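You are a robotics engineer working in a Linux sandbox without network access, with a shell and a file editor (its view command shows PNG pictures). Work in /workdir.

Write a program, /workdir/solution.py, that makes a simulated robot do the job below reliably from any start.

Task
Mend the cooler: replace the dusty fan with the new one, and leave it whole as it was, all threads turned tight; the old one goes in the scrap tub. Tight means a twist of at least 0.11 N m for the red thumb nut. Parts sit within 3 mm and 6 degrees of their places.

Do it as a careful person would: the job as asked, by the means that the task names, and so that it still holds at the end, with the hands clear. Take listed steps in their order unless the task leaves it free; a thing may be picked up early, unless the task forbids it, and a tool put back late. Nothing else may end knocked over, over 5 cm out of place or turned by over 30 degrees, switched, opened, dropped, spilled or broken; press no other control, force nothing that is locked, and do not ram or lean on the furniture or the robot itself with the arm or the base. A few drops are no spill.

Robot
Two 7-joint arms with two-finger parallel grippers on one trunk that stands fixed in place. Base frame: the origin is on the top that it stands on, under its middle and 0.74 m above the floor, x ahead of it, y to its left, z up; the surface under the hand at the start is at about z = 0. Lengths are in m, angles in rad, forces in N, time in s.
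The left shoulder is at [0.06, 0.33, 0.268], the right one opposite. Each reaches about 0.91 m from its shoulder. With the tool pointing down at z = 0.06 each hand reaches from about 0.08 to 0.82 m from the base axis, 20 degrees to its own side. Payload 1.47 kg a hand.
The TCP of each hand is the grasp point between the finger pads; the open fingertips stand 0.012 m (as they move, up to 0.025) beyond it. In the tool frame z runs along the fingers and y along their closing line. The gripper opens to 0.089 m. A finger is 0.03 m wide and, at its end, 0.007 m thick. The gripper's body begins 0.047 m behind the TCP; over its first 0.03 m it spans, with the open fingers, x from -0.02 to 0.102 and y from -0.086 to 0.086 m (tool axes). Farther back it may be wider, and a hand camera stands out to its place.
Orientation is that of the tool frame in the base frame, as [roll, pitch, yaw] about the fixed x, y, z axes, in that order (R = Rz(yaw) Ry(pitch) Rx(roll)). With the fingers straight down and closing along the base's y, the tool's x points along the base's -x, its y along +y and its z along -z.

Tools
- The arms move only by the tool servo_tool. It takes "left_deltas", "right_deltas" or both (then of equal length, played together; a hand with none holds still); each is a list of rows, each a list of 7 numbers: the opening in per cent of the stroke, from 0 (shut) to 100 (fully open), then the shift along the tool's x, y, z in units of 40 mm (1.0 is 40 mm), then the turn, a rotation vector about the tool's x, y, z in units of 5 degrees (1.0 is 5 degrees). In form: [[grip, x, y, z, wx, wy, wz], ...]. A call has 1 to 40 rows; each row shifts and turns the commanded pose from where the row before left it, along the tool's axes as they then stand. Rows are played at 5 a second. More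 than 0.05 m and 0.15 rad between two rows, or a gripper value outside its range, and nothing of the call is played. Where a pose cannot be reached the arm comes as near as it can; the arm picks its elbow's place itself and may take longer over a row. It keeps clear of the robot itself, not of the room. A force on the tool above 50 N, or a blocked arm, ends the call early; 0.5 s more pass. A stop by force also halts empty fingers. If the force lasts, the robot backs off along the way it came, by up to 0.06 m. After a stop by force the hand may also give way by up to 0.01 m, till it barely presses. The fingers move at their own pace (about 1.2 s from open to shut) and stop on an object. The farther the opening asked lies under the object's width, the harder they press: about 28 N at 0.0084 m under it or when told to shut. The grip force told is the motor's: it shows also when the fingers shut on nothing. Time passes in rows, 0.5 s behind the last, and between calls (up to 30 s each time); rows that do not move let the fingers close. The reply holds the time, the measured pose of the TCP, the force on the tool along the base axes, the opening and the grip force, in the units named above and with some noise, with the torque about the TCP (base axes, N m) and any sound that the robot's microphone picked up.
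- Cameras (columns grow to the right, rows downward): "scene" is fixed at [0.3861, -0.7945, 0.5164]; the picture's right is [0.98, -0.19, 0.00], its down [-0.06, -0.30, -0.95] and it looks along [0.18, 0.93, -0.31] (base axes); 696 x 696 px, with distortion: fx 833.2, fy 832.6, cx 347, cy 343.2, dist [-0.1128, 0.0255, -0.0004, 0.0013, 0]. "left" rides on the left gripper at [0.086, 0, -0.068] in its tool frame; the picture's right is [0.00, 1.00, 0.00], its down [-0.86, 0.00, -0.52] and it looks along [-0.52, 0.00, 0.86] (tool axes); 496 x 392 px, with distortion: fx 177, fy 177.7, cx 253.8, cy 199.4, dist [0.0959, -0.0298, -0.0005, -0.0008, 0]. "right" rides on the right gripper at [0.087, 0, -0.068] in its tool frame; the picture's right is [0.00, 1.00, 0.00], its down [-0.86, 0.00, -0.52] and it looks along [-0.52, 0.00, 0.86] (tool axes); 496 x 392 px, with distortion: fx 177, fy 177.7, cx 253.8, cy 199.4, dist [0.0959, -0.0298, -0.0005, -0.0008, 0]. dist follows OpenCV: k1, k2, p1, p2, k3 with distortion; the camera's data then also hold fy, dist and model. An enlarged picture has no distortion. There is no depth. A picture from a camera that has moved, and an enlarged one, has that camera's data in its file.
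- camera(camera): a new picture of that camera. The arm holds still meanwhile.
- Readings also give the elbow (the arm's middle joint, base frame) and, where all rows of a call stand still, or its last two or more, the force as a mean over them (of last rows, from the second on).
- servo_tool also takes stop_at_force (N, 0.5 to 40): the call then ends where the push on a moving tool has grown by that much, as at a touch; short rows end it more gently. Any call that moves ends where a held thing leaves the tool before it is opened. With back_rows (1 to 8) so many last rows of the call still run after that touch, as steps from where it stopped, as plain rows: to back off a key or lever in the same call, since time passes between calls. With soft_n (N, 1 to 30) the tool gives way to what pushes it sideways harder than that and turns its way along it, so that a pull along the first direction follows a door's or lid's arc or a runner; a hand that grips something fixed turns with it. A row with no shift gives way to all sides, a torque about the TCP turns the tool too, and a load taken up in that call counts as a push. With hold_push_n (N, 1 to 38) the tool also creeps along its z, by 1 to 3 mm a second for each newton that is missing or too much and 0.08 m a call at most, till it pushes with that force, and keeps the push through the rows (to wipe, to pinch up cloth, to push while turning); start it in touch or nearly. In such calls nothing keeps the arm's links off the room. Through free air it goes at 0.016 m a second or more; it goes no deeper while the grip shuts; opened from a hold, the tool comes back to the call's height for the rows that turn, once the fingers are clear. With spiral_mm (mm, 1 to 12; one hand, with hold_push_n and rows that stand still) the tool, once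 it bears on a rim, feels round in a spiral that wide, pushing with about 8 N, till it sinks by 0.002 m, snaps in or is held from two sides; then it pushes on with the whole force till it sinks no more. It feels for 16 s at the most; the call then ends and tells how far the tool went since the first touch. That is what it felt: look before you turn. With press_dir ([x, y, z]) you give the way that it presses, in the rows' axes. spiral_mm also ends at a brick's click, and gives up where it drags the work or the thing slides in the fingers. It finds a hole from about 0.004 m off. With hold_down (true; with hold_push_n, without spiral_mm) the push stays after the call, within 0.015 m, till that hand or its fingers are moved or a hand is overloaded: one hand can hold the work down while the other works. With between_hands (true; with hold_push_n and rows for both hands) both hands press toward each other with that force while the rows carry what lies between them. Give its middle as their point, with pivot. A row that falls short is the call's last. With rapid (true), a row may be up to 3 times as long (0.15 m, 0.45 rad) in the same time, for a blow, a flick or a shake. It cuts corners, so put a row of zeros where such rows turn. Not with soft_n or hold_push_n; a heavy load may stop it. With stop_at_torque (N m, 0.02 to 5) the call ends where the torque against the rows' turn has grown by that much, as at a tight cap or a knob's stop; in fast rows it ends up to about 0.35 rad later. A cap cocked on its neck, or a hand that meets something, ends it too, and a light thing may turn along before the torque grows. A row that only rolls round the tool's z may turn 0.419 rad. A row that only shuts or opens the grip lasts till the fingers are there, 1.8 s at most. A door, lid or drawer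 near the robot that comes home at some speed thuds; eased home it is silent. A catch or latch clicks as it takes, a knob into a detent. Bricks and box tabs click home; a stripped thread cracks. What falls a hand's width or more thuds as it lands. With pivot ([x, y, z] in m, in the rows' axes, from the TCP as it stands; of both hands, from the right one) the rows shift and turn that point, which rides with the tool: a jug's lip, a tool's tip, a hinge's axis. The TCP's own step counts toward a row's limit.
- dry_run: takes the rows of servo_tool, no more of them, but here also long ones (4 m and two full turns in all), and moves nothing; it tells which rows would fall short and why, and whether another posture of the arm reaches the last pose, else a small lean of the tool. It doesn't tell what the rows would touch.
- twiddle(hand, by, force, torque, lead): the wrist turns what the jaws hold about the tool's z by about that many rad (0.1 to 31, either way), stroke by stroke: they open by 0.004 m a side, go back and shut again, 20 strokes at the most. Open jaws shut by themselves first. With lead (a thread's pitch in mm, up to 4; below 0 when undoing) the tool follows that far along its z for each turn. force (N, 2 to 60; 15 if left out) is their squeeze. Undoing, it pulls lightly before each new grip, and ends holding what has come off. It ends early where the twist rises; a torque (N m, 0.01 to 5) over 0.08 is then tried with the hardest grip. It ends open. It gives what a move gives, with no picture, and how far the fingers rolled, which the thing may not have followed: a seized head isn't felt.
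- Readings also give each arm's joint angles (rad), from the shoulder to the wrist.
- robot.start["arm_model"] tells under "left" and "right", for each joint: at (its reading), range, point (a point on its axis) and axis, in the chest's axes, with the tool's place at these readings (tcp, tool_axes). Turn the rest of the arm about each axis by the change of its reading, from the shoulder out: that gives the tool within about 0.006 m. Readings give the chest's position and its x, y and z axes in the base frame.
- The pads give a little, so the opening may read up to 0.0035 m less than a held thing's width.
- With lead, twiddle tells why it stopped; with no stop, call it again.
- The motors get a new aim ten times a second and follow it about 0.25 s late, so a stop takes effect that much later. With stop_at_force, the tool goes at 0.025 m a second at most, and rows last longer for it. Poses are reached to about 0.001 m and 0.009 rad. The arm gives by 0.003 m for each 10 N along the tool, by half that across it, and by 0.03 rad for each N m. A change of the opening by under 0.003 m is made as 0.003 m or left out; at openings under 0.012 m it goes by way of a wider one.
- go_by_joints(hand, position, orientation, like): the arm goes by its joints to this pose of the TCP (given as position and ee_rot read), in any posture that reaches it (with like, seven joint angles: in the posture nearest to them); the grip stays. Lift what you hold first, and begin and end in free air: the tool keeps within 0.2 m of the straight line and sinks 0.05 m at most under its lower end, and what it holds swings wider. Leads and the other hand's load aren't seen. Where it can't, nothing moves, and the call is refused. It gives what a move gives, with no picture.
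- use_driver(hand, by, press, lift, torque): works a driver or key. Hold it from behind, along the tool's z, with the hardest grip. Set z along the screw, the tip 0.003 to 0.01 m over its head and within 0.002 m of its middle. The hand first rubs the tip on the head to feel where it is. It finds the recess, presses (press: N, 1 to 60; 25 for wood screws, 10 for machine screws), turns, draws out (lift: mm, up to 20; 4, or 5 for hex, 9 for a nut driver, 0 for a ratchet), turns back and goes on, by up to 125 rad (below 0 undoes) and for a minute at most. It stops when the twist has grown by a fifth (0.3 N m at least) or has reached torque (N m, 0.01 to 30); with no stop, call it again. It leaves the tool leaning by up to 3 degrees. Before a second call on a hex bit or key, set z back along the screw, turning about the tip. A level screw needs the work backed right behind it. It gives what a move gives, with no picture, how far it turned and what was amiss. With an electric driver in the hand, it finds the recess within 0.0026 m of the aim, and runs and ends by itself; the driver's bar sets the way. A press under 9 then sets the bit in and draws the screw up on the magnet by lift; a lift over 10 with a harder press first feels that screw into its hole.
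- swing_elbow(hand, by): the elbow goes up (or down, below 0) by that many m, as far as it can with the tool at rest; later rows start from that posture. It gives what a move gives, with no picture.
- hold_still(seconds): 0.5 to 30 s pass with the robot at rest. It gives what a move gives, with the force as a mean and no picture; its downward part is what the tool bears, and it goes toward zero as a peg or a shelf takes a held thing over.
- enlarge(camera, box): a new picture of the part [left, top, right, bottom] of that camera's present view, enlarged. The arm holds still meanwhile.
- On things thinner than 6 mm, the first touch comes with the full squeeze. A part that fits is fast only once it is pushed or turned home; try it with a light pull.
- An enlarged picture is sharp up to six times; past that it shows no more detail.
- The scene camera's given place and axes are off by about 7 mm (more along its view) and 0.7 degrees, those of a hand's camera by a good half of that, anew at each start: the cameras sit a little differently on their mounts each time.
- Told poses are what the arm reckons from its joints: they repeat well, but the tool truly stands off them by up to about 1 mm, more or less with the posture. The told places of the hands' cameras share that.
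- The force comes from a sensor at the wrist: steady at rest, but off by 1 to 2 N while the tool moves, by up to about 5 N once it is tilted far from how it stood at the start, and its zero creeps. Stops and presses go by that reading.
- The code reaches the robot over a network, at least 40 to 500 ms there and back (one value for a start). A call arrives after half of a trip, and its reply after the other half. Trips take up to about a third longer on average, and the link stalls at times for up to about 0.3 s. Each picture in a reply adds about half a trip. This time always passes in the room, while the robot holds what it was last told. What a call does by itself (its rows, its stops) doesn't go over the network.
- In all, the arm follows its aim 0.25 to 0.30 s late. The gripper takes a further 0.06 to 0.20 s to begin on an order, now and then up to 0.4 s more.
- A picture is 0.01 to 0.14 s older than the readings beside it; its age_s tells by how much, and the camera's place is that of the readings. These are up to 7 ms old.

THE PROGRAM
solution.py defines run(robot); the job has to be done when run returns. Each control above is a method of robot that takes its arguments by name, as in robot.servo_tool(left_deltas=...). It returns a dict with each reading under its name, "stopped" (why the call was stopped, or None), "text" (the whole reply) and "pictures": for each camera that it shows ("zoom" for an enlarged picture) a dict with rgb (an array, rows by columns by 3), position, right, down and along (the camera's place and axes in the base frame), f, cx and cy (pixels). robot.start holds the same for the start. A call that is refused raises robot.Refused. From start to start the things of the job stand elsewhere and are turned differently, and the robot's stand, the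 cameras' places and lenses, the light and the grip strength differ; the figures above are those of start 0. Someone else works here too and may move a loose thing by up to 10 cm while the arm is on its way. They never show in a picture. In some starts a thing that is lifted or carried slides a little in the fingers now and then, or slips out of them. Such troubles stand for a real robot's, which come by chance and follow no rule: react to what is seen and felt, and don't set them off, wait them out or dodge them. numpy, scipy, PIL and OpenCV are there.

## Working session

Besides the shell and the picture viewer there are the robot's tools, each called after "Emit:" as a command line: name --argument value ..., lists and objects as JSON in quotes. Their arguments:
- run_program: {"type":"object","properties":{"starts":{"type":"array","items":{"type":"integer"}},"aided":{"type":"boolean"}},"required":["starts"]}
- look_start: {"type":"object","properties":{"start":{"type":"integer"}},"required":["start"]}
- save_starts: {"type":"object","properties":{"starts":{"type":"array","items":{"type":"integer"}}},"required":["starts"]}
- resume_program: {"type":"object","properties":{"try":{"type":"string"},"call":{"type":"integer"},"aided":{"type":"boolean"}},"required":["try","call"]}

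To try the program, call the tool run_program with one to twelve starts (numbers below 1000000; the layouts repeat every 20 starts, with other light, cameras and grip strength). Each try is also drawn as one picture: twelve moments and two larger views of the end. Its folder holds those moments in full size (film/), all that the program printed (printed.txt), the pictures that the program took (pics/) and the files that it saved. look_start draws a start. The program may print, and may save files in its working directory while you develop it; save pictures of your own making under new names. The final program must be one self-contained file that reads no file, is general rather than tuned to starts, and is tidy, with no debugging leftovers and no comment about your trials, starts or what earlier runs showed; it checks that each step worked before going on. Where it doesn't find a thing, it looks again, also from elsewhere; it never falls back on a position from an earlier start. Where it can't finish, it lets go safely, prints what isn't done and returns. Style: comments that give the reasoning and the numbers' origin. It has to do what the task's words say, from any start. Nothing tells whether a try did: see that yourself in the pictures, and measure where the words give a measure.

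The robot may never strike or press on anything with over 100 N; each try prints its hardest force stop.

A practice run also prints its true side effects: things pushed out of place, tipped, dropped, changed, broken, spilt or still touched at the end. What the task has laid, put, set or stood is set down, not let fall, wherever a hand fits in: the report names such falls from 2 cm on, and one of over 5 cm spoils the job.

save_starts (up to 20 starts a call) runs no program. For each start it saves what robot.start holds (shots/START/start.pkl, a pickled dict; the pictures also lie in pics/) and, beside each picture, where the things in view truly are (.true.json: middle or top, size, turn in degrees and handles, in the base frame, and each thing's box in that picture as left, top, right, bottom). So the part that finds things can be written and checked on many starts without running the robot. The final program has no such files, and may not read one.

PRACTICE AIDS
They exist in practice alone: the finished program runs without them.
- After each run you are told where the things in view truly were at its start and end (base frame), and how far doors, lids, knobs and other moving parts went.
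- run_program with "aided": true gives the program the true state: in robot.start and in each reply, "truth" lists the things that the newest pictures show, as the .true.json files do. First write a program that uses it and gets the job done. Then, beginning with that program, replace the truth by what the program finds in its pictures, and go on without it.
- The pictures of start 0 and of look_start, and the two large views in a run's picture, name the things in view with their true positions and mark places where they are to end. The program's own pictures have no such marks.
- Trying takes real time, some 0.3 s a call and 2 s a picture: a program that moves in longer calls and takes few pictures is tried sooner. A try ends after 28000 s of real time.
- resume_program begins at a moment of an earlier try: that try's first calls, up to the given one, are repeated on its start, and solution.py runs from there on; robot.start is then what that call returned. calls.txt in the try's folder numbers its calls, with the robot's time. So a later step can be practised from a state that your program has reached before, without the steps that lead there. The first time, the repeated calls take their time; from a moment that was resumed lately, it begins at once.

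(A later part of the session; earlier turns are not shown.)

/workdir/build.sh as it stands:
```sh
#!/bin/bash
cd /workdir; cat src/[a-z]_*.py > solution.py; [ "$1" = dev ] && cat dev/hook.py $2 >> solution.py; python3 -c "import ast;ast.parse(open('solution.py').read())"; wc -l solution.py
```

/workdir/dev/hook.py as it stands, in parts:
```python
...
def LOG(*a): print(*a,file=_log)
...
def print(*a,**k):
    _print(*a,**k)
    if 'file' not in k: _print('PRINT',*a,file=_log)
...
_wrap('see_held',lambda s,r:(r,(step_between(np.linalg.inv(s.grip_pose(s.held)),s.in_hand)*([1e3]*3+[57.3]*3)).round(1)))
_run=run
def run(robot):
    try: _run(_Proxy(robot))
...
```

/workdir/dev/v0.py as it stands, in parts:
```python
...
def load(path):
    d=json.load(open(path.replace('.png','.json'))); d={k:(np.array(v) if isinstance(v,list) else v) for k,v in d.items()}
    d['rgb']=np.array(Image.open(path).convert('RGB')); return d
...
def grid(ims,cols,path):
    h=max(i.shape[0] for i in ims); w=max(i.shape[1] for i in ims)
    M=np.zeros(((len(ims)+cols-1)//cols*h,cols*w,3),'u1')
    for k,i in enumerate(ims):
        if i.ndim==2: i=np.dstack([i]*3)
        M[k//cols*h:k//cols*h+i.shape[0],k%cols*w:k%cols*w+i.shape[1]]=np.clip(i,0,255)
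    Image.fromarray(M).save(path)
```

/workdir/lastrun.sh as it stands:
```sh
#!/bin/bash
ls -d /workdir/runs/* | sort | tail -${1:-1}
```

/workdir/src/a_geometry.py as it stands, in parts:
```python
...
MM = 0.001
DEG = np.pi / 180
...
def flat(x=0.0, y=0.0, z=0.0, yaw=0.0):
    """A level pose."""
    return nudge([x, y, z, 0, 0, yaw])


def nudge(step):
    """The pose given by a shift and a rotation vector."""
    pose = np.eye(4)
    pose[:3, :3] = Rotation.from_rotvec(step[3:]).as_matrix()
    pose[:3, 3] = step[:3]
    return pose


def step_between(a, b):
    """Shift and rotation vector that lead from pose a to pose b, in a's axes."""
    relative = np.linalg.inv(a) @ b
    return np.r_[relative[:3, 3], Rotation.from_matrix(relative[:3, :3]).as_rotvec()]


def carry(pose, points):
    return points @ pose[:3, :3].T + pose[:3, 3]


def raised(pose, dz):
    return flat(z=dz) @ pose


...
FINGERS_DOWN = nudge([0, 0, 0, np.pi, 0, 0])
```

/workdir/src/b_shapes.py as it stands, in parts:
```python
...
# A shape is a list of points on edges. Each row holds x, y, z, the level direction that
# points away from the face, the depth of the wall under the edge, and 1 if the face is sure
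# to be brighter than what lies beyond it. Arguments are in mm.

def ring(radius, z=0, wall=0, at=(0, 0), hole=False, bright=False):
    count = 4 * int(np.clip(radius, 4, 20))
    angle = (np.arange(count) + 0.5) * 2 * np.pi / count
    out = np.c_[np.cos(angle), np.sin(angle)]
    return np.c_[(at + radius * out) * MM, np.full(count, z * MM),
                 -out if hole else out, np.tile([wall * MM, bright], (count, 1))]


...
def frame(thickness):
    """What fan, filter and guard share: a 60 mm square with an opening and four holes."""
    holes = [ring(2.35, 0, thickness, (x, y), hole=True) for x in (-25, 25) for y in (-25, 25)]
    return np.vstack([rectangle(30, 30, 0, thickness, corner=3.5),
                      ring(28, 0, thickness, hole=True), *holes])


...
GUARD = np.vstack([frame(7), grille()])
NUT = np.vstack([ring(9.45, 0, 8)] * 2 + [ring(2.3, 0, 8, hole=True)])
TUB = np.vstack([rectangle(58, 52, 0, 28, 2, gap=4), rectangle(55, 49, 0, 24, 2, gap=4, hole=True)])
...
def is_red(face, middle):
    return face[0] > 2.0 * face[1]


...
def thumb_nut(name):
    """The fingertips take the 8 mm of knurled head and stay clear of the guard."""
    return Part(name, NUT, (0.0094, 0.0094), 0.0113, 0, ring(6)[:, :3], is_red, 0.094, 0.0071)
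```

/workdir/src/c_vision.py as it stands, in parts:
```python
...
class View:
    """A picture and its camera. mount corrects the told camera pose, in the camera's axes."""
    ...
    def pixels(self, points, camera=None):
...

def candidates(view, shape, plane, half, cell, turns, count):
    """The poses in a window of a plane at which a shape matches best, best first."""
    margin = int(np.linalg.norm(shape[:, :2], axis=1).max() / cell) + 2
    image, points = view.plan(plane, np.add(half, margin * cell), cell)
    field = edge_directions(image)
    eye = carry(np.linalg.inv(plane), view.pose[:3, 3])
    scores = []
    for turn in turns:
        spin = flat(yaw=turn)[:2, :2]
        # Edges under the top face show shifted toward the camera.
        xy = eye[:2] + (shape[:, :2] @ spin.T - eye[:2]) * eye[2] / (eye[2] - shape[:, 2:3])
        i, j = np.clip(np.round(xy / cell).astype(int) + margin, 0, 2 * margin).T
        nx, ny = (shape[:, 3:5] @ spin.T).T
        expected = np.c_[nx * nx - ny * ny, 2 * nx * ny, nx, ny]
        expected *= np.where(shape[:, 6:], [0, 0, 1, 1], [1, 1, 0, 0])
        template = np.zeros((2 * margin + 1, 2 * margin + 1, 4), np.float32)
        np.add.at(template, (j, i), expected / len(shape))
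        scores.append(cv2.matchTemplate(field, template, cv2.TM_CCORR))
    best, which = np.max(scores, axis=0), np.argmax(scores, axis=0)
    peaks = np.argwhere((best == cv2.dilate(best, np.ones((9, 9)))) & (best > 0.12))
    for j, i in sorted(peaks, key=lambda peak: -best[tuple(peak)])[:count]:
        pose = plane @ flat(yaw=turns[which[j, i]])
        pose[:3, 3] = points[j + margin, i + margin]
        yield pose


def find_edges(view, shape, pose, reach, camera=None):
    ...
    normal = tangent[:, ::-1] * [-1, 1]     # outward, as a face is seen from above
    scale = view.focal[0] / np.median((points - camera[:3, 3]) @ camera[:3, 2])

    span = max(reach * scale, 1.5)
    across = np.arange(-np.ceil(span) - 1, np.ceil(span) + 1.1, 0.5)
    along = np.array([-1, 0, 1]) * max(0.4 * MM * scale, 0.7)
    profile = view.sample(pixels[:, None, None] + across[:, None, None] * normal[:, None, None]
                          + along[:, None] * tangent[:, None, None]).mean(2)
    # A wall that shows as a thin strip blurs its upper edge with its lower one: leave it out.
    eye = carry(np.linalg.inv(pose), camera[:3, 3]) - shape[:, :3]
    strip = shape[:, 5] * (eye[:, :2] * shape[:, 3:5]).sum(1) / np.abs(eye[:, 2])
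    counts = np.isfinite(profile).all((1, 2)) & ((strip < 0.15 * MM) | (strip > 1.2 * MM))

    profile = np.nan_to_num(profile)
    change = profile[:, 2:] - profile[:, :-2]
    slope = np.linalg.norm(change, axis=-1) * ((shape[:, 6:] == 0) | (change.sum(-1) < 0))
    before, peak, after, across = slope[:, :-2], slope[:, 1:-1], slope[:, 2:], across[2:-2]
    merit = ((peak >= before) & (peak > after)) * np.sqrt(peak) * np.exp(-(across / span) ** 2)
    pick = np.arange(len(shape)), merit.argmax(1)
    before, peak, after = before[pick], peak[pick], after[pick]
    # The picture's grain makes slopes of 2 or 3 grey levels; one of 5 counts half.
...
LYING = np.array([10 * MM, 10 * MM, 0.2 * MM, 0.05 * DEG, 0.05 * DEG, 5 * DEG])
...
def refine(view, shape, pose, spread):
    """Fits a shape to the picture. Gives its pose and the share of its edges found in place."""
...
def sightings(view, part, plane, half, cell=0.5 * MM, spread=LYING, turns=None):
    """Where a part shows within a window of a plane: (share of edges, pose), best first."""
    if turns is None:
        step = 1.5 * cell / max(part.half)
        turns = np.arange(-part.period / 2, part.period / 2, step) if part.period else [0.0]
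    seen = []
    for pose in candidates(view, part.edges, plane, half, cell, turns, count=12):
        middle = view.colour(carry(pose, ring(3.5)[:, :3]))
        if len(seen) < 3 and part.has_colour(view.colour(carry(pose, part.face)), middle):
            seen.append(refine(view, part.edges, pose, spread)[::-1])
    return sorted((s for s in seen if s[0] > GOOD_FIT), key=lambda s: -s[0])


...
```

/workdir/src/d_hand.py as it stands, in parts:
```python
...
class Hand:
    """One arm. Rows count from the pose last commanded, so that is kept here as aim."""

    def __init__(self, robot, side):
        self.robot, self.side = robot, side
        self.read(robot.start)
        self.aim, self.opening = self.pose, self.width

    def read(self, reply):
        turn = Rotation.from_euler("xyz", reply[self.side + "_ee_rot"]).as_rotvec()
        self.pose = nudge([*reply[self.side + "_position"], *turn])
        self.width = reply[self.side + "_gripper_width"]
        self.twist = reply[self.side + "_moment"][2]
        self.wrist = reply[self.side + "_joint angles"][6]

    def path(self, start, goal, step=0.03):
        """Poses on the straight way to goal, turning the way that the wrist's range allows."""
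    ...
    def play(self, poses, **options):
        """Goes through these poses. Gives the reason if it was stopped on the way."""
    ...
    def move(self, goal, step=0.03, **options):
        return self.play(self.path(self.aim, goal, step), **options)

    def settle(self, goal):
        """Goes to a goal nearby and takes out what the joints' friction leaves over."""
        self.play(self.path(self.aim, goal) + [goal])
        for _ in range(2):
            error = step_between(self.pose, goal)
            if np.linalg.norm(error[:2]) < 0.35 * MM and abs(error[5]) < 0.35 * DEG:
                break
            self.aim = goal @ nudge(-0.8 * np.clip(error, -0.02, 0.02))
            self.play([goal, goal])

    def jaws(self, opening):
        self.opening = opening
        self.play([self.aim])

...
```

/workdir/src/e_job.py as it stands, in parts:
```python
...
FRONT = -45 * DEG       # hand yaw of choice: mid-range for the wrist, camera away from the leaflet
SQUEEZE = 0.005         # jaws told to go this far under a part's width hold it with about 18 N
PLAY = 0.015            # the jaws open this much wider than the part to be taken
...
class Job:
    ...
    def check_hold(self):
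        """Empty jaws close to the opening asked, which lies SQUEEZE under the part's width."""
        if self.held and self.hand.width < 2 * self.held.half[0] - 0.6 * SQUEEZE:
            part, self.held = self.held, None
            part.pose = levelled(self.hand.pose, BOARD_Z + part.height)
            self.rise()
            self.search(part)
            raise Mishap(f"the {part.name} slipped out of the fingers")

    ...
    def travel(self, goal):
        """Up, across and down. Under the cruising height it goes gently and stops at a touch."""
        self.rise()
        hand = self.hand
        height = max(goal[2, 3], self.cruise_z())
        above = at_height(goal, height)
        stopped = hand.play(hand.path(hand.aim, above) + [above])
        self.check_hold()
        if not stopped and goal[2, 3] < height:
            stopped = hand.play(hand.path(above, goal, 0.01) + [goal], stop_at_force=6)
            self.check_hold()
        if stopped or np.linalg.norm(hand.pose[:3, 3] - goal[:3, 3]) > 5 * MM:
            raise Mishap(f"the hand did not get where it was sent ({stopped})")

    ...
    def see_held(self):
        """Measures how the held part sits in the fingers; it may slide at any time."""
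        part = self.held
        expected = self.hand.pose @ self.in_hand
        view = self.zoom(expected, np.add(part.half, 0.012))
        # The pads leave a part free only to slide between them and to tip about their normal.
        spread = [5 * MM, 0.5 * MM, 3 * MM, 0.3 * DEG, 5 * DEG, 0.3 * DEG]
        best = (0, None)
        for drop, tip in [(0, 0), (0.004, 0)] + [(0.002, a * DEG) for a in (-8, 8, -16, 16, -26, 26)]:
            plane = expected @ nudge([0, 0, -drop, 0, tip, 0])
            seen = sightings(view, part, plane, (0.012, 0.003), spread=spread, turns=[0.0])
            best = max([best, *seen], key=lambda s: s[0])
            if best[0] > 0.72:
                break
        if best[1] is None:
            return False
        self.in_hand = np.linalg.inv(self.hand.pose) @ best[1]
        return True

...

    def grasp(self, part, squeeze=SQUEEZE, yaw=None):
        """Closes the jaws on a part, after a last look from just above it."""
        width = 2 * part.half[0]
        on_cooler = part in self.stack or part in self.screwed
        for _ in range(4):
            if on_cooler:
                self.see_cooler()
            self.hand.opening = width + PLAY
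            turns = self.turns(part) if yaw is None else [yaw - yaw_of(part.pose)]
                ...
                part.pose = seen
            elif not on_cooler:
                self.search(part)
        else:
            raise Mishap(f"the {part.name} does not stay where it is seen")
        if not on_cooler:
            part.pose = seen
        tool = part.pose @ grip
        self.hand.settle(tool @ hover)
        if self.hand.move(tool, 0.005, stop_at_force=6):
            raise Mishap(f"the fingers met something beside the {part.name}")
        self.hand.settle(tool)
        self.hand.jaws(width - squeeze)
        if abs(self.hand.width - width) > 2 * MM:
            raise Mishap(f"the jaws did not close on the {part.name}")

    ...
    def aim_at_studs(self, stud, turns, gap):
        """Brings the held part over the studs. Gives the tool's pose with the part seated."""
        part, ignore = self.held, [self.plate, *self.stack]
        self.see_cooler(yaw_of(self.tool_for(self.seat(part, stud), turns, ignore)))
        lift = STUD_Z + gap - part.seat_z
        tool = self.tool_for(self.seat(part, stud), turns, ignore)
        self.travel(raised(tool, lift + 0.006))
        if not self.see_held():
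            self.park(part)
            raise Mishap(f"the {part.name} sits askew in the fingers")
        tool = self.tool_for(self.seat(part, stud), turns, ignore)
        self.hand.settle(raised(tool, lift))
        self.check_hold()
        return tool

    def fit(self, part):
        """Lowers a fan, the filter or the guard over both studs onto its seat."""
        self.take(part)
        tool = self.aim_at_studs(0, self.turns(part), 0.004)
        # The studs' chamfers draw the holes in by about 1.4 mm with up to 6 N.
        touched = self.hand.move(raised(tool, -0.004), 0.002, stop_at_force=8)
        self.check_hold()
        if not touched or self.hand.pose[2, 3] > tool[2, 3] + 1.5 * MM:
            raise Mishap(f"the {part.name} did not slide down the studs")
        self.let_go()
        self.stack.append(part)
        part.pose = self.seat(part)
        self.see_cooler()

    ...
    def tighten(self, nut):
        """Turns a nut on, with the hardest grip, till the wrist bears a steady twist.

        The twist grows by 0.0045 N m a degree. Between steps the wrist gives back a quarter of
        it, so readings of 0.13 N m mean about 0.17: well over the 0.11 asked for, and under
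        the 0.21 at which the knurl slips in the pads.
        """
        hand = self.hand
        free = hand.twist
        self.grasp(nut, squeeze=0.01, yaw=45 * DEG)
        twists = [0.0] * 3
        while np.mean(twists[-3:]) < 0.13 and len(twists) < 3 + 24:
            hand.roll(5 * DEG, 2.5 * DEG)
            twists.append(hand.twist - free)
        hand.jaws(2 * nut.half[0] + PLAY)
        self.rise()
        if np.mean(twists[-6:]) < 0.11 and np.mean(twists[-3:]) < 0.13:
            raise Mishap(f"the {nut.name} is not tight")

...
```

View /workdir/view/a.png

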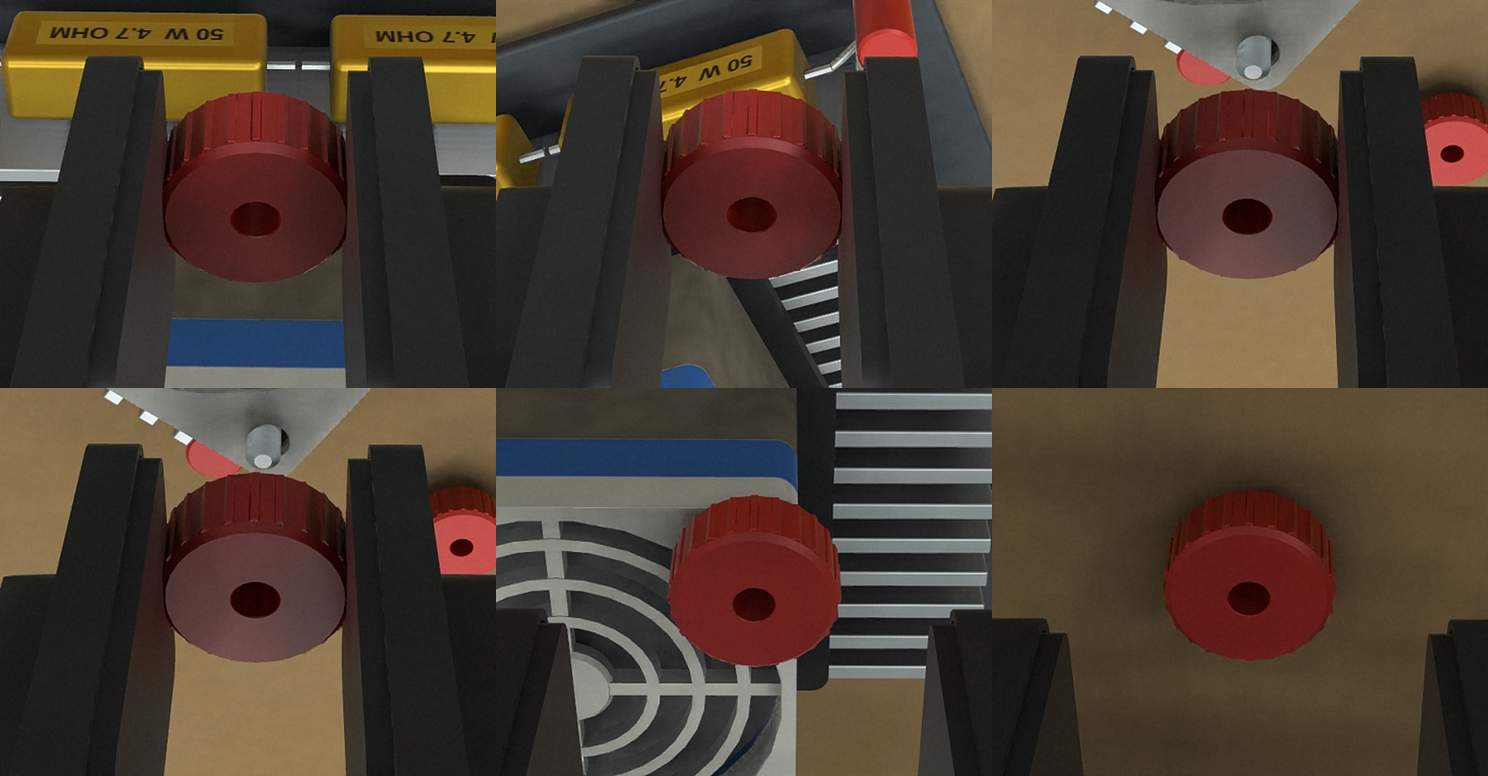

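```bash
cd /workdir; cat > dev/t6.py <<'E'
exec(open('src/a_geometry.py').read()+open('src/b_shapes.py').read()+open('src/c_vision.py').read())
import pickle,glob,time,json,sys
sys.path.insert(0,'dev'); from v0 import grid,load
np.set_printoptions(precision=2,suppress=True,linewidth=200)
M=nudge(np.array([3.8234,-0.665,-2.7542,0.197,-0.0022,-0.165])/([1e3]*3+[57.3]*3))
D='runs/015_start2/pics/'
ims=[]
for n,T in (('032',flat(.5226,.2401,.106)),('273',flat(.6007,.2178,.020)),('049',None),('286',None)):
    v=View(load(D+n+'_zoom.png'),M)
    if T is None:
        s=pickle.load(open('shots/2/start.pkl','rb')); R=Rotation.from_euler('xyz',s['left_ee_rot']).as_rotvec()
        cam=np.linalg.inv(nudge([*s['left_position'],*R]))@View(s['pictures']['left']).told
        T=v.told@np.linalg.inv(cam)@flat(z=0.0175)@FINGERS_DOWN
    # centre on the hole
    for _ in range(2):
        c=next(candidates(v,ring(2.4,0,0,hole=True,bright=True),T,0.003,0.2*MM,[0.0],1)); T,q=refine(v,ring(2.4,0,0,hole=True,bright=True),c,LYING)
    im=cv2.resize((255*(v.rgb/255)**0.6).astype('u1'),None,fx=3,fy=3,interpolation=cv2.INTER_CUBIC)
    for r,z,col in ((2.4,0,(0,255,0)),(9.0,0,(0,255,0)),(9.5,-0.7,(0,255,255)),(9.5,-7.5,(255,255,0))):
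        for p in v.pixels(carry(T,ring(r,z)[:,:3])): cv2.circle(im,tuple(((p+.5)*3-.5).round().astype(int)),2,col,-1)
    c=(v.pixels(carry(T,np.array([0,0,-0.003])))*3).astype(int); ims.append(im[c[1]-330:c[1]+330,c[0]-330:c[0]+330]); print(q)
grid(ims,2,'view/a.png')
E
python3 dev/t6.py
```

```text
0.9699472784996033
0.9640052914619446
0.9383272528648376
0.9864709377288818
```

View /workdir/view/a.png

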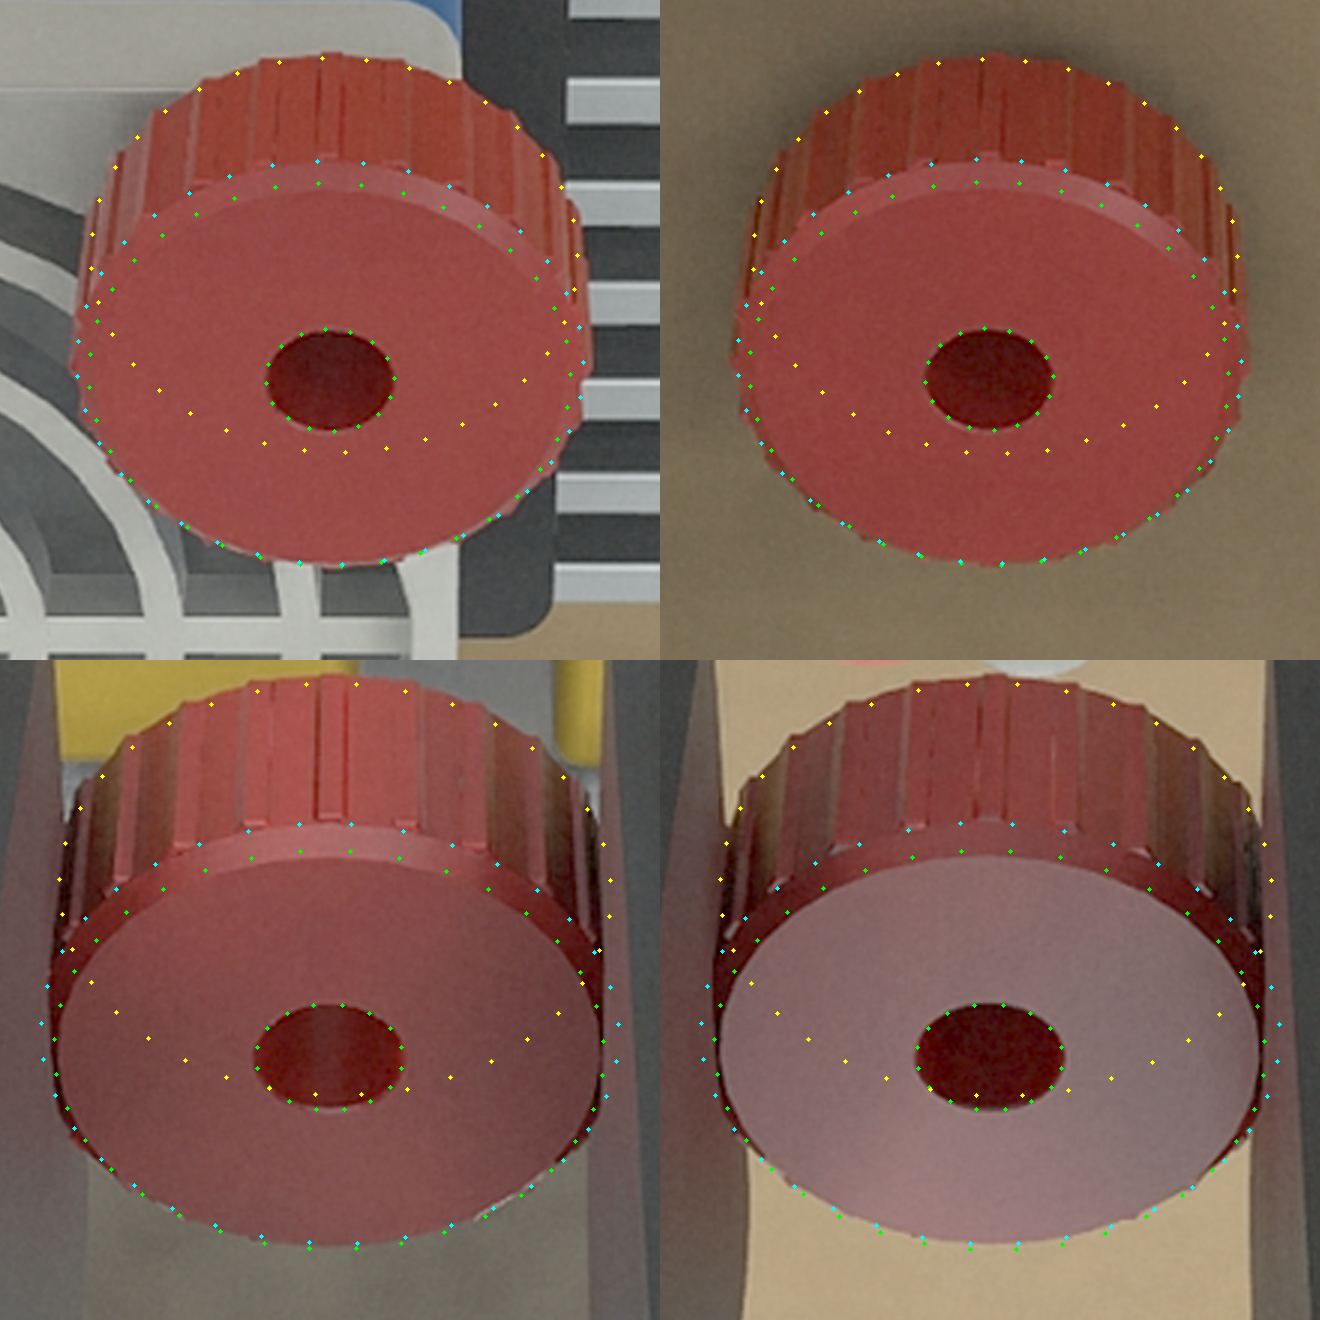

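```bash
cd /workdir; cat > dev/x2.py <<'E'
def run(robot):
    h=Hand(robot,'left'); h.opening=0.055
    h.move(raised(h.aim,0.05)); h.play([h.aim]*2)
    A=h.aim; P=h.pose
    def e(tag): LOG(tag,((h.aim[:3,3]-A[:3,3])*1e3).round(2),'got',((h.pose[:3,3]-P[:3,3])*1e3).round(1),(Rotation.from_matrix(h.pose[:3,:3]@P[:3,:3].T).as_rotvec()/DEG).round(2))
    for k in range(10): h.play([flat(0.0002)@h.aim]); e('x')
    for k in range(8): h.play([flat(-0.0002,0.0003)@h.aim]); e('xy')
    for k in range(6): h.play([h.aim@flat(yaw=0.2*DEG)]); e('yaw')
    rng=np.random.default_rng(0)
    for k in range(8):
        g=flat(*rng.uniform(-.002,.002,2))@A
        h.play([flat(.004,.004,.004)@g@nudge([0,0,0,.03,.03,.03]),g]); e('diag')
        h.play([raised(g,-0.004)],stop_at_force=5); e('  down')
E
./build.sh dev dev/x2.py
```

```text
1180 solution.py
```

Emit:
resume_program --try "015_start2" --call 181

```text
start 2: the program ran to its end; ended at 580 s after 42 calls; force stops 0; side effects: load filter is still touched; picture: runs/017_start2/film.png
truly, at the start (base frame, m): dummy load middle [0.52, 0.274, 0.053], turned 53.0 degrees; new fan middle [0.44, 0.09, 0.021], turned -172.0 degrees; blue dust filter middle [0.517, 0.276, 0.082], turned 53.0 degrees; white finger guard middle [0.517, 0.276, 0.09], turned 53.0 degrees; red thumb nut middle [0.522, 0.241, 0.1], turned 53.0 degrees; red thumb nut middle [0.513, 0.311, 0.1], turned 53.0 degrees; dusty fan middle [0.517, 0.276, 0.066], turned 53.0 degrees; scrap tub top [0.705, 0.418, 0.012], turned 44.0 degrees; cooler leaflet middle [0.328, 0.517, 0.133], turned 50.0 degrees; cooler project board middle [0.544, 0.289, 0.004], turned 44.0 degrees
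truly, at the end (base frame, m): dummy load middle [0.519, 0.274, 0.053], turned 53.0 degrees; new fan middle [0.517, 0.275, 0.066], turned -127.0 degrees; blue dust filter middle [0.519, 0.275, 0.147], turned 53.0 degrees; white finger guard middle [0.37, 0.199, 0.012], turned -37.0 degrees; red thumb nut middle [0.601, 0.219, 0.014], turned -128.0 degrees; red thumb nut middle [0.559, 0.156, 0.014], turned -149.0 degrees; dusty fan middle [0.705, 0.417, 0.025], turned 44.0 degrees; scrap tub top [0.705, 0.418, 0.012], turned 44.0 degrees; cooler project board middle [0.544, 0.289, 0.004], turned 44.0 degrees; scrap tub middle [0.705, 0.418, 0.022], turned 44.0 degrees; cooler leaflet middle [0.328, 0.517, 0.133], turned 50.0 degrees
```

```bash
cd /workdir; cat $(./lastrun.sh)/log.txt
```

```text
x [0.2 0.  0. ] got [0.1 0.  0.1] [0. 0. 0.]
x [0.4 0.  0. ] got [0.  0.1 0.1] [0. 0. 0.]
x [0.6 0.  0. ] got [1.  0.  0.3] [0. 0. 0.]
x [0.8 0.  0. ] got [0.9 0.  0.3] [0. 0. 0.]
x [1. 0. 0.] got [0.9 0.  0.3] [0. 0. 0.]
x [1.2 0.  0. ] got [0.9 0.  0.3] [0. 0. 0.]
x [1.4 0.  0. ] got [ 1.9 -0.3  0.1] [0. 0. 0.]
x [1.6 0.  0. ] got [ 1.8 -0.3  0.1] [0. 0. 0.]
x [1.8 0.  0. ] got [ 1.8 -0.3  0.1] [0. 0. 0.]
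x [2. 0. 0.] got [ 1.8 -0.3  0.1] [0. 0. 0.]
xy [1.8 0.3 0. ] got [ 1.8 -0.3  0.1] [0. 0. 0.]
xy [1.6 0.6 0. ] got [ 1.8 -0.3  0.1] [0. 0. 0.]
xy [1.4 0.9 0. ] got [2.1 0.7 0. ] [0. 0. 0.]
xy [1.2 1.2 0. ] got [ 2.1  0.6 -0.1] [0. 0. 0.]
xy [1.  1.5 0. ] got [1.  0.9 0.2] [0. 0. 0.]
xy [0.8 1.8 0. ] got [1.  0.9 0.2] [0. 0. 0.]
xy [0.6 2.1 0. ] got [1.  0.9 0.2] [0. 0. 0.]
xy [0.4 2.4 0. ] got [ 1.4  2.  -0.2] [0. 0. 0.]
yaw [0.4 2.4 0. ] got [ 1.4  2.  -0.2] [0. 0. 0.]
yaw [0.4 2.4 0. ] got [ 1.4  2.  -0.2] [0. 0. 0.]
yaw [0.4 2.4 0. ] got [ 1.4  2.  -0.2] [-0.    0.   -0.46]
yaw [0.4 2.4 0. ] got [ 1.4  1.9 -0.2] [-0.    0.   -0.46]
yaw [0.4 2.4 0. ] got [ 1.4  2.  -0.2] [-0.    0.   -0.46]
yaw [0.4 2.4 0. ] got [ 1.4  1.9 -0.3] [ 0.   -0.   -0.97]
diag [ 0.55 -0.92  0.  ] got [ 0.6 -1.1 -0.2] [ 0.01 -0.37  0.34]
  down [ 0.55 -0.92 -4.  ] got [ 0.9 -1.2 -3.8] [ 0.01 -0.37  0.34]
diag [-1.84 -1.93  0.  ] got [-1.3 -2.7  0.6] [-0.16 -0.1   0.  ]
  down [-1.84 -1.93 -4.  ] got [-1.4 -2.8 -4.3] [-0.25 -0.03  0.  ]
diag [1.25 1.65 0.  ] got [1.8 0.5 0.5] [-0.03 -0.05  0.23]
  down [ 1.25  1.65 -4.  ] got [ 2.   1.  -3.9] [-0.09 -0.    0.23]
diag [0.43 0.92 0.  ] got [0.6 0.5 0.8] [-0.26 -0.16  0.23]
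  down [ 0.43  0.92 -4.  ] got [ 0.8  0.7 -3.6] [-0.26 -0.16  0.23]
diag [0.17 1.74 0.  ] got [1.1 1.8 0.4] [-0.24 -0.32  0.23]
  down [ 0.17  1.74 -4.  ] got [ 0.6  1.7 -3.5] [-0.24 -0.32  0.23]
diag [ 1.26 -1.99  0.  ] got [ 1.7 -2.2  0.3] [-0.08 -0.3   0.11]
  down [ 1.26 -1.99 -4.  ] got [ 2.2 -2.2 -3.7] [-0.08 -0.3   0.11]
diag [ 1.43 -1.87  0.  ] got [ 1.5 -2.4  0.5] [-0.1  -0.14 -0.  ]
  down [ 1.43 -1.87 -4.  ] got [ 1.6 -2.5 -3.9] [-0.03 -0.05 -0.  ]
diag [ 0.92 -1.3   0.  ] got [ 1.  -1.6  0.5] [-0.01 -0.21  0.23]
  down [ 0.92 -1.3  -4.  ] got [ 1.4 -1.6 -4.2] [-0.1  -0.14  0.23]
```

```bash
cd /workdir; python3 - <<'E'
import re
def sub(f,*pairs):
    s=open(f).read()
    for a,b in pairs:
        assert a in s,(f,a); s=s.replace(a,b)
    open(f,'w').write(s)
sub('src/b_shapes.py',
('''# points away from the face, the depth of the wall under the edge, and 1 if the face is sure
# to be brighter than what lies beyond it. Arguments are in mm.''','''# points away from the face, the depth of the wall under the edge (below zero for an edge at
# the foot of a wall), and 1 if the face is sure to be brighter than what lies beyond it.
# Arguments are in mm.'''),
("NUT = np.vstack([ring(9.45, 0, 8)] * 2 + [ring(2.3, 0, 8, hole=True)])","NUT = np.vstack([ring(9.55, -0.7, 1), ring(9.55, -7.7, -7), *[ring(2.35, hole=True)] * 2])"),
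("    return face[0] > 2.0 * face[1]\n",'    """Glare can bleach a nut\'s top, but not its bore."""\n    return face[0] > 1.9 * face[1] or middle[0] > 2.5 * middle[1]\n'),
("0.0113, 0, ring(6)[:, :3], is_red, 0.094, 0.0071)","0.012, 0, ring(6)[:, :3], is_red, 0.094, 0.0078)"))
sub('src/c_vision.py',
('''def candidates(view''','''def shown(shape, eye):
    """Which of a shape's points show as a clean edge from eye, given in the shape's frame."""
    sight = eye - shape[:, :3]
    strip = np.abs(shape[:, 5]) * (sight[:, :2] * shape[:, 3:5]).sum(1) / np.abs(sight[:, 2])
    # A wall that shows as a thin strip blurs its upper edge with its lower one.
    return np.where(shape[:, 5] < 0, strip > 0.15 * MM, (strip < 0.15 * MM) | (strip > 1.2 * MM))


def candidates(view'''),
('''        expected *= np.where(shape[:, 6:], [0, 0, 1, 1], [1, 1, 0, 0])
''','''        expected *= np.where(shape[:, 6:], [0, 0, 1, 1], [1, 1, 0, 0])
        expected[(shape[:, 5] < 0) & ~shown(shape, carry(flat(yaw=-turn), eye))] = 0
'''),
('''    # A wall that shows as a thin strip blurs its upper edge with its lower one: leave it out.
    eye = carry(np.linalg.inv(pose), camera[:3, 3]) - shape[:, :3]
    strip = shape[:, 5] * (eye[:, :2] * shape[:, 3:5]).sum(1) / np.abs(eye[:, 2])
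    counts = np.isfinite(profile).all((1, 2)) & ((strip < 0.15 * MM) | (strip > 1.2 * MM))
''','''    counts = np.isfinite(profile).all((1, 2)) & shown(shape, carry(np.linalg.inv(pose), camera[:3, 3]))
'''),
("ring(3.5)[:, :3]","ring(1.5)[:, :3]"))
s=open('src/d_hand.py').read(); a=s.index('    def settle'); b=s.index('    def jaws'); s=s[:a]+s[b:]
s=s.replace('''    """One arm. Rows count from the pose last commanded, so that is kept here as aim."""''','''    """One arm. Rows count from the pose last commanded, so that is kept here as aim.

    The arm lands within about 0.3 mm of its aim, anew with each move, so nothing is gained by
    correcting from the readings. Only after a stop does the measured pose become the aim.
    """''')
open('src/d_hand.py','w').write(s)
sub('src/e_job.py',
("        self.hand.settle(tool @ hover)\n        if self.hand.move(tool, 0.005, stop_at_force=6):\n","        hand = self.hand\n        if hand.play(hand.path(hand.aim, tool @ hover) + hand.path(tool @ hover, tool, 0.005),\n                     stop_at_force=6):\n"),
("        self.hand.settle(tool)\n",""),
("        self.hand.settle(raised(tool, lift))\n","        self.hand.move(raised(tool, lift))\n"),
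("SQUEEZE = 0.005         # jaws told to go this far under a part's width hold it with about 18 N","SQUEEZE = 0.009         # jaws told to go this far under a part's width hold it with their full 28 N"),
("0.6 * SQUEEZE","0.004"),
("best[0] > 0.72","best[0] > 0.66"),
('''        # The studs' chamfers draw the holes in by about 1.4 mm with up to 6 N.
        touched = self.hand.move(raised(tool, -0.004), 0.002, stop_at_force=8)
        self.check_hold()
''','''        touched = self.hand.move(raised(tool, -0.004), 0.002, stop_at_force=5)
        self.check_hold()
        if touched and self.hand.pose[2, 3] > tool[2, 3] + 1.5 * MM:
            # The holes have about 0.7 mm of play; from farther off they have to be felt for.
            self.hand.play([self.hand.aim] * 2, hold_push_n=5, spiral_mm=2)
            self.check_hold()
'''),
("def grasp(self, part, squeeze=SQUEEZE, yaw=None)","def grasp(self, part, yaw=None)"),
("width - squeeze","width - SQUEEZE"),("squeeze=0.01, ",""))
sub('dev/hook.py',("_run=run\n","""_play=Hand.play
def _p(s,poses,**k):
    r=_play(s,poses,**k)
    if not r and s.side=='left': LOG('      off',((s.pose[:3,3]-s.aim[:3,3])*1e3).round(1),(step_between(s.aim,s.pose)[3:]/DEG).round(1))
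    return r
Hand.play=_p
_run=run
"""))
E
cat > dev/ed.py <<'E'
def sub(f,*pairs):
    f='/workdir/'+f; s=open(f).read()
    for a,b in pairs:
        assert s.count(a)==1,(f,s.count(a),a); s=s.replace(a,b)
    open(f,'w').write(s)
def cut(f,start,end,new):
    f='/workdir/'+f; s=open(f).read(); a=s.index(start); b=s.index(end,a) if end else len(s); open(f,'w').write(s[:a]+new+s[b:])
E
./build.sh dev
```

```text
1178 solution.py
```

Emit:
run_program --starts '[2,3,11]' --aided true

```text
start 2: the program ran to its end; ended at 593 s after 200 calls; force stops 0; side effects: load nut is still touched; picture: runs/018_start2/film.png
truly, at the start (base frame, m): dummy load middle [0.52, 0.274, 0.053], turned 53.0 degrees; new fan middle [0.44, 0.09, 0.021], turned -172.0 degrees; blue dust filter middle [0.517, 0.276, 0.082], turned 53.0 degrees; white finger guard middle [0.517, 0.276, 0.09], turned 53.0 degrees; red thumb nut middle [0.522, 0.241, 0.1], turned 53.0 degrees; red thumb nut middle [0.513, 0.311, 0.1], turned 53.0 degrees; dusty fan middle [0.517, 0.276, 0.066], turned 53.0 degrees; scrap tub top [0.705, 0.418, 0.012], turned 44.0 degrees; cooler leaflet middle [0.328, 0.517, 0.133], turned 50.0 degrees; cooler project board middle [0.544, 0.289, 0.004], turned 44.0 degrees
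truly, at the end (base frame, m): dummy load middle [0.576, 0.265, 0.219], turned 86.0 degrees; new fan middle [0.57, 0.27, 0.229], turned -94.0 degrees; blue dust filter middle [0.565, 0.275, 0.244], turned 86.0 degrees; white finger guard middle [0.562, 0.277, 0.252], turned 86.0 degrees; red thumb nut middle [0.582, 0.259, 0.278], turned -141.0 degrees; red thumb nut middle [0.566, 0.169, 0.014], turned -135.0 degrees; dusty fan middle [0.704, 0.417, 0.025], turned 44.0 degrees; scrap tub top [0.705, 0.418, 0.012], turned 44.0 degrees; cooler project board middle [0.544, 0.289, 0.004], turned 44.0 degrees; scrap tub middle [0.705, 0.418, 0.022], turned 44.0 degrees; cooler leaflet middle [0.328, 0.517, 0.133], turned 50.0 degrees
Trying again: the first thumb nut did not catch its thread.
Stopped: the finger guard was not found. Not done: screw on the first thumb nut; screw on the second thumb nut; tighten the first thumb nut; tighten the second thumb nut; check the cooler.
sim time 593.4 calls 200 cpu 20

start 3: the program ran to its end; ended at 599 s after 199 calls; force stops 0; side effects: load nut is still touched; picture: runs/018_start3/film.png
truly, at the start (base frame, m): dummy load middle [0.593, 0.208, 0.053], turned 51.0 degrees; new fan middle [0.447, 0.235, 0.021], turned -141.0 degrees; blue dust filter middle [0.591, 0.21, 0.082], turned 51.0 degrees; white finger guard middle [0.591, 0.21, 0.09], turned 51.0 degrees; red thumb nut middle [0.595, 0.174, 0.1], turned 51.0 degrees; red thumb nut middle [0.587, 0.245, 0.1], turned 51.0 degrees; dusty fan middle [0.591, 0.21, 0.066], turned 51.0 degrees; scrap tub top [0.547, 0.418, 0.012], turned -50.0 degrees; cooler leaflet middle [0.4, 0.567, 0.133], turned 42.0 degrees; scrap tub middle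 [0.547, 0.418, 0.022], turned -50.0 degrees; cooler project board middle [0.552, 0.297, 0.004], turned 47.0 degrees
truly, at the end (base frame, m): dummy load middle [0.587, 0.272, 0.217], turned 86.0 degrees; new fan middle [0.581, 0.277, 0.227], turned -94.0 degrees; blue dust filter middle [0.576, 0.282, 0.243], turned 86.0 degrees; white finger guard middle [0.574, 0.284, 0.25], turned 86.0 degrees; red thumb nut middle [0.593, 0.264, 0.276], turned -139.0 degrees; red thumb nut middle [0.524, 0.29, 0.014], turned 40.0 degrees; dusty fan middle [0.548, 0.418, 0.025], turned 130.0 degrees; scrap tub top [0.547, 0.418, 0.012], turned -50.0 degrees; cooler project board middle [0.552, 0.297, 0.004], turned 47.0 degrees; scrap tub middle [0.547, 0.418, 0.022], turned -50.0 degrees; cooler leaflet middle [0.4, 0.567, 0.133], turned 42.0 degrees
Trying again: the first thumb nut did not catch its thread.
Stopped: the finger guard was not found. Not done: screw on the first thumb nut; screw on the second thumb nut; tighten the first thumb nut; tighten the second thumb nut; check the cooler.
sim time 598.8 calls 199 cpu 16

start 11: the program ran to its end; ended at 638 s after 217 calls; force stops 0; side effects: load nut is still touched; picture: runs/018_start11/film.png
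truly, at the start (base frame, m): dummy load middle [0.52, 0.35, 0.053], turned 46.0 degrees; new fan middle [0.397, 0.13, 0.021], turned -117.0 degrees; blue dust filter middle [0.518, 0.352, 0.082], turned 46.0 degrees; white finger guard middle [0.518, 0.352, 0.09], turned 46.0 degrees; red thumb nut middle [0.519, 0.317, 0.1], turned 46.0 degrees; red thumb nut middle [0.517, 0.387, 0.1], turned 46.0 degrees; dusty fan middle [0.518, 0.352, 0.066], turned 46.0 degrees; scrap tub top [0.597, 0.216, 0.012], turned 127.0 degrees; cooler leaflet middle [0.334, 0.513, 0.133], turned 44.0 degrees; cooler project board middle [0.575, 0.322, 0.004], turned 46.0 degrees; yellow banana plug middle [0.14, 0.02, 0.007], turned 45.0 degrees; scrap tub middle [0.597, 0.216, 0.022], turned 127.0 degrees; red banana plug middle [0.091, 0.027, 0.007], turned 45.0 degrees; blue banana plug middle [0.079, 0.072, 0.007], turned 45.0 degrees
truly, at the end (base frame, m): dummy load middle [0.58, 0.35, 0.065], turned -75.0 degrees; new fan middle [0.583, 0.353, 0.078], turned 105.0 degrees; blue dust filter middle [0.582, 0.356, 0.094], turned -75.0 degrees; white finger guard middle [0.762, 0.312, 0.012], turned -143.0 degrees; red thumb nut middle [0.606, 0.286, 0.273], turned -129.0 degrees; red thumb nut middle [0.605, 0.448, 0.014], turned -45.0 degrees; dusty fan middle [0.596, 0.196, 0.025], turned 133.0 degrees; scrap tub top [0.596, 0.194, 0.012], turned 135.0 degrees; cooler project board middle [0.575, 0.322, 0.004], turned 46.0 degrees; scrap tub middle [0.596, 0.194, 0.022], turned 135.0 degrees; cooler leaflet middle [0.324, 0.536, 0.133], turned 38.0 degrees
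Trying again: the dust filter slipped out of the fingers.
Trying again: the first thumb nut did not catch its thread.
Stopped: the finger guard was not found. Not done: screw on the first thumb nut; screw on the second thumb nut; tighten the first thumb nut; tighten the second thumb nut; check the cooler.
sim time 638.3 calls 217 cpu 29
```

```bash
cd /workdir; cat > dev/lg.sh <<'E'
#!/bin/bash
# lg.sh dir pattern nlines
awk -v p="$2" '$0~p{f=1} f' /workdir/runs/$1/log.txt | grep -v "SEE_\|enlarge\|\[\]" | sed 's/servo //; s/stop_at_force/saf/; s/ j7=[-0-9.]*//; s/(left hand)//; s/the force on the tool changed by as much as asked/FORCE/' | awk '/^      off/{printf "%s", substr($0,6); next} {printf "\n%s", $0}' | cut -c1-${4:-190} | head -${3:-30}
E
chmod +x dev/lg.sh; dev/lg.sh 018_start2 "^SCREW_ON" 24 260; python3 - <<'E'
import re,numpy as np,glob
o=[]
for f in glob.glob('/workdir/runs/018_*/log.txt'):
    for l in open(f):
        if l.startswith('      off'): o.append([float(x) for x in re.findall(r'-?\d+\.\d*',l)])
o=np.array(o); print(); print(len(o),np.median(o,0),1.48*np.median(abs(o-np.median(o,0)),0),np.percentile(abs(o),95,axis=0))
E
```

```text
SCREW_ON first thumb nut 
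GRASP first thumb nut
  #162 t533 n7  p=[0.6002, 0.2181, 0.129] r=[-179.9    0.3  -36.3] F=[-0.1, 0.1, 0.0] Mz=-0.01 w=0.0337 g=0.0  off [ 0.1  0.2 -1.5] [ 0.1 -0.3 -0.3]
  #163 t536 n8 {'saf': 6} p=[0.6005, 0.2186, 0.0645] r=[-179.9    0.2  -36.3] F=[0.2, 0.2, -0.2] Mz=-0.01 w=0.0337 g=0.0  off [ 0.4  0.7 -0.8] [ 0.1 -0.2 -0.3]
    see first thumb nut [0.87] (0.6005 0.2176 0.0200 y-36.6 t0.0) ERR [ 0.5 -0.4  0. ] yaw 0.0 tilt 0
  #165 t539 n7 {'saf': 6} p=[0.6007, 0.2183, 0.0374] r=[-179.9    0.2  -36.3] F=[0.0, 0.2, -0.1] Mz=-0.01 w=0.0337 g=0.0  off [ 0.2  0.7 -0.1] [ 0.1 -0.2 -0.3]
  #166 t540 n1  p=[0.6006, 0.2182, 0.0371] r=[-179.9    0.2  -36.3] F=[0.0, 0.3, -0.1] Mz=0.0 w=0.0187 g=23.5  off [ 0.1  0.6 -0.4] [ 0.1 -0.2 -0.3]
  #167 t542 n7  p=[0.6, 0.2179, 0.1415] r=[-179.9    0.2  -36.3] F=[-0.2, 0.1, -0.2] Mz=-0.01 w=0.0187 g=23.0  off [-0.5  0.3  0. ] [ 0.1 -0.2 -0.3]
  #168 t546 n18  p=[0.5173, 0.2065, 0.1513] r=[-179.9   -0.1   90.4] F=[0.1, 0.1, -0.2] Mz=-0.01 w=0.0187 g=22.6  off [-0.  -0.2 -0.2] [ 0.1  0.1 -0.4]
    see finger guard [0.91] (0.5175 0.2749 0.0941 y52.7 t0.0) ERR [-0.5 -1.1 -0.4] yaw -0.3 tilt 0
   -> (0.5172 0.2750 0.0530 y52.7 t0.0)
  #170 t548 n3  p=[0.5223, 0.2397, 0.1416] r=[-179.9   -0.1   90.3] F=[0.0, 0.2, -0.1] Mz=-0.01 w=0.0187 g=23.4  off [ 0.3 -0.2  0.1] [ 0.1  0.1 -0.3]
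  #171 t549 n2 {'saf': 6} p=[0.5218, 0.2398, 0.1377] r=[-179.9   -0.1   90.3] F=[0.2, 0.3, -0.3] Mz=0.0 w=0.0187 g=23.0  off [-0.2 -0.1  0.2] [ 0.1  0.1 -0.3]
    see first thumb nut [0.89] (0.5217 0.2403 0.1206 y90.3 t0.5) ERR [-0.3 -0.7 -0.4] yaw 0.0 tilt 1
   -> (True, array([ 0.5,  0.1,  0.4, -0. , -0.3, -0. ]))
  #173 t550 n1  p=[0.522, 0.2395, 0.1313] r=[-179.9   -0.1   90.3] F=[0.1, 0.1, 0.1] Mz=-0.01 w=0.0187 g=23.3  off [-0.1 -0.1  0.2] [ 0.1  0.5 -0.3]
  #174 t552 n8 {'saf': 3} p=[0.5224, 0.2391, 0.1262] r=[-179.9   -0.1   90.3] F=[0.4, -0.1, -0.7] Mz=0.0 w=0.0187 g=23.1 stopped in row 6 : the force on the tool changed by as much as was asked; the commanded pose now lies on the row's line, as far along as th
  #175 t556 n16 {'hold_push_n': 4} p=[0.5225, 0.2403, 0.1257] r=[ 179.9   -0.2 -109.7] F=[-2.0, 2.0, 3.5] Mz=0.01 w=0.0187 g=23.0  off [ 0.1  1.2 -0.5] [0.  0.3 0. ]
  #176 t558 n5 {'saf': 6} p=[0.5225, 0.2403, 0.1258] r=[ 179.9   -0.2 -109.7] F=[2.4, 2.3, -3.8] Mz=-0.02 w=0.0187 g=23.1  off [0. 0. 0.] [0. 0. 0.]
PRINT Trying again: the first thumb nut did not catch its thread.
SCREW_ON first thumb nut 
  #177 t559 n2  p=[0.5206, 0.2392, 0.1403] r=[ 179.8   -0.3 -109.7] F=[-1.7, 1.1, -10.5] Mz=-0.02 w=0.0187 g=23.0  off [-1.9 -1.1 -0.8] [-0.1  0.1  0. ]
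  #178 t565 n28  p=[0.5167, 0.2067, 0.1534] r=[179.8  -0.2  90.1] F=[0.3, 0.6, -8.8] Mz=-0.02 w=0.0187 g=23.3  off [-0.5 -0.3  2.3] [-0.2  0.2 -0.1]

384 [-0.1  0.   0.   0.   0.   0. ] [0.444 0.444 0.592 0.148 0.148 0.148] [1.1   1.    1.87  0.3   0.3   0.385]
```

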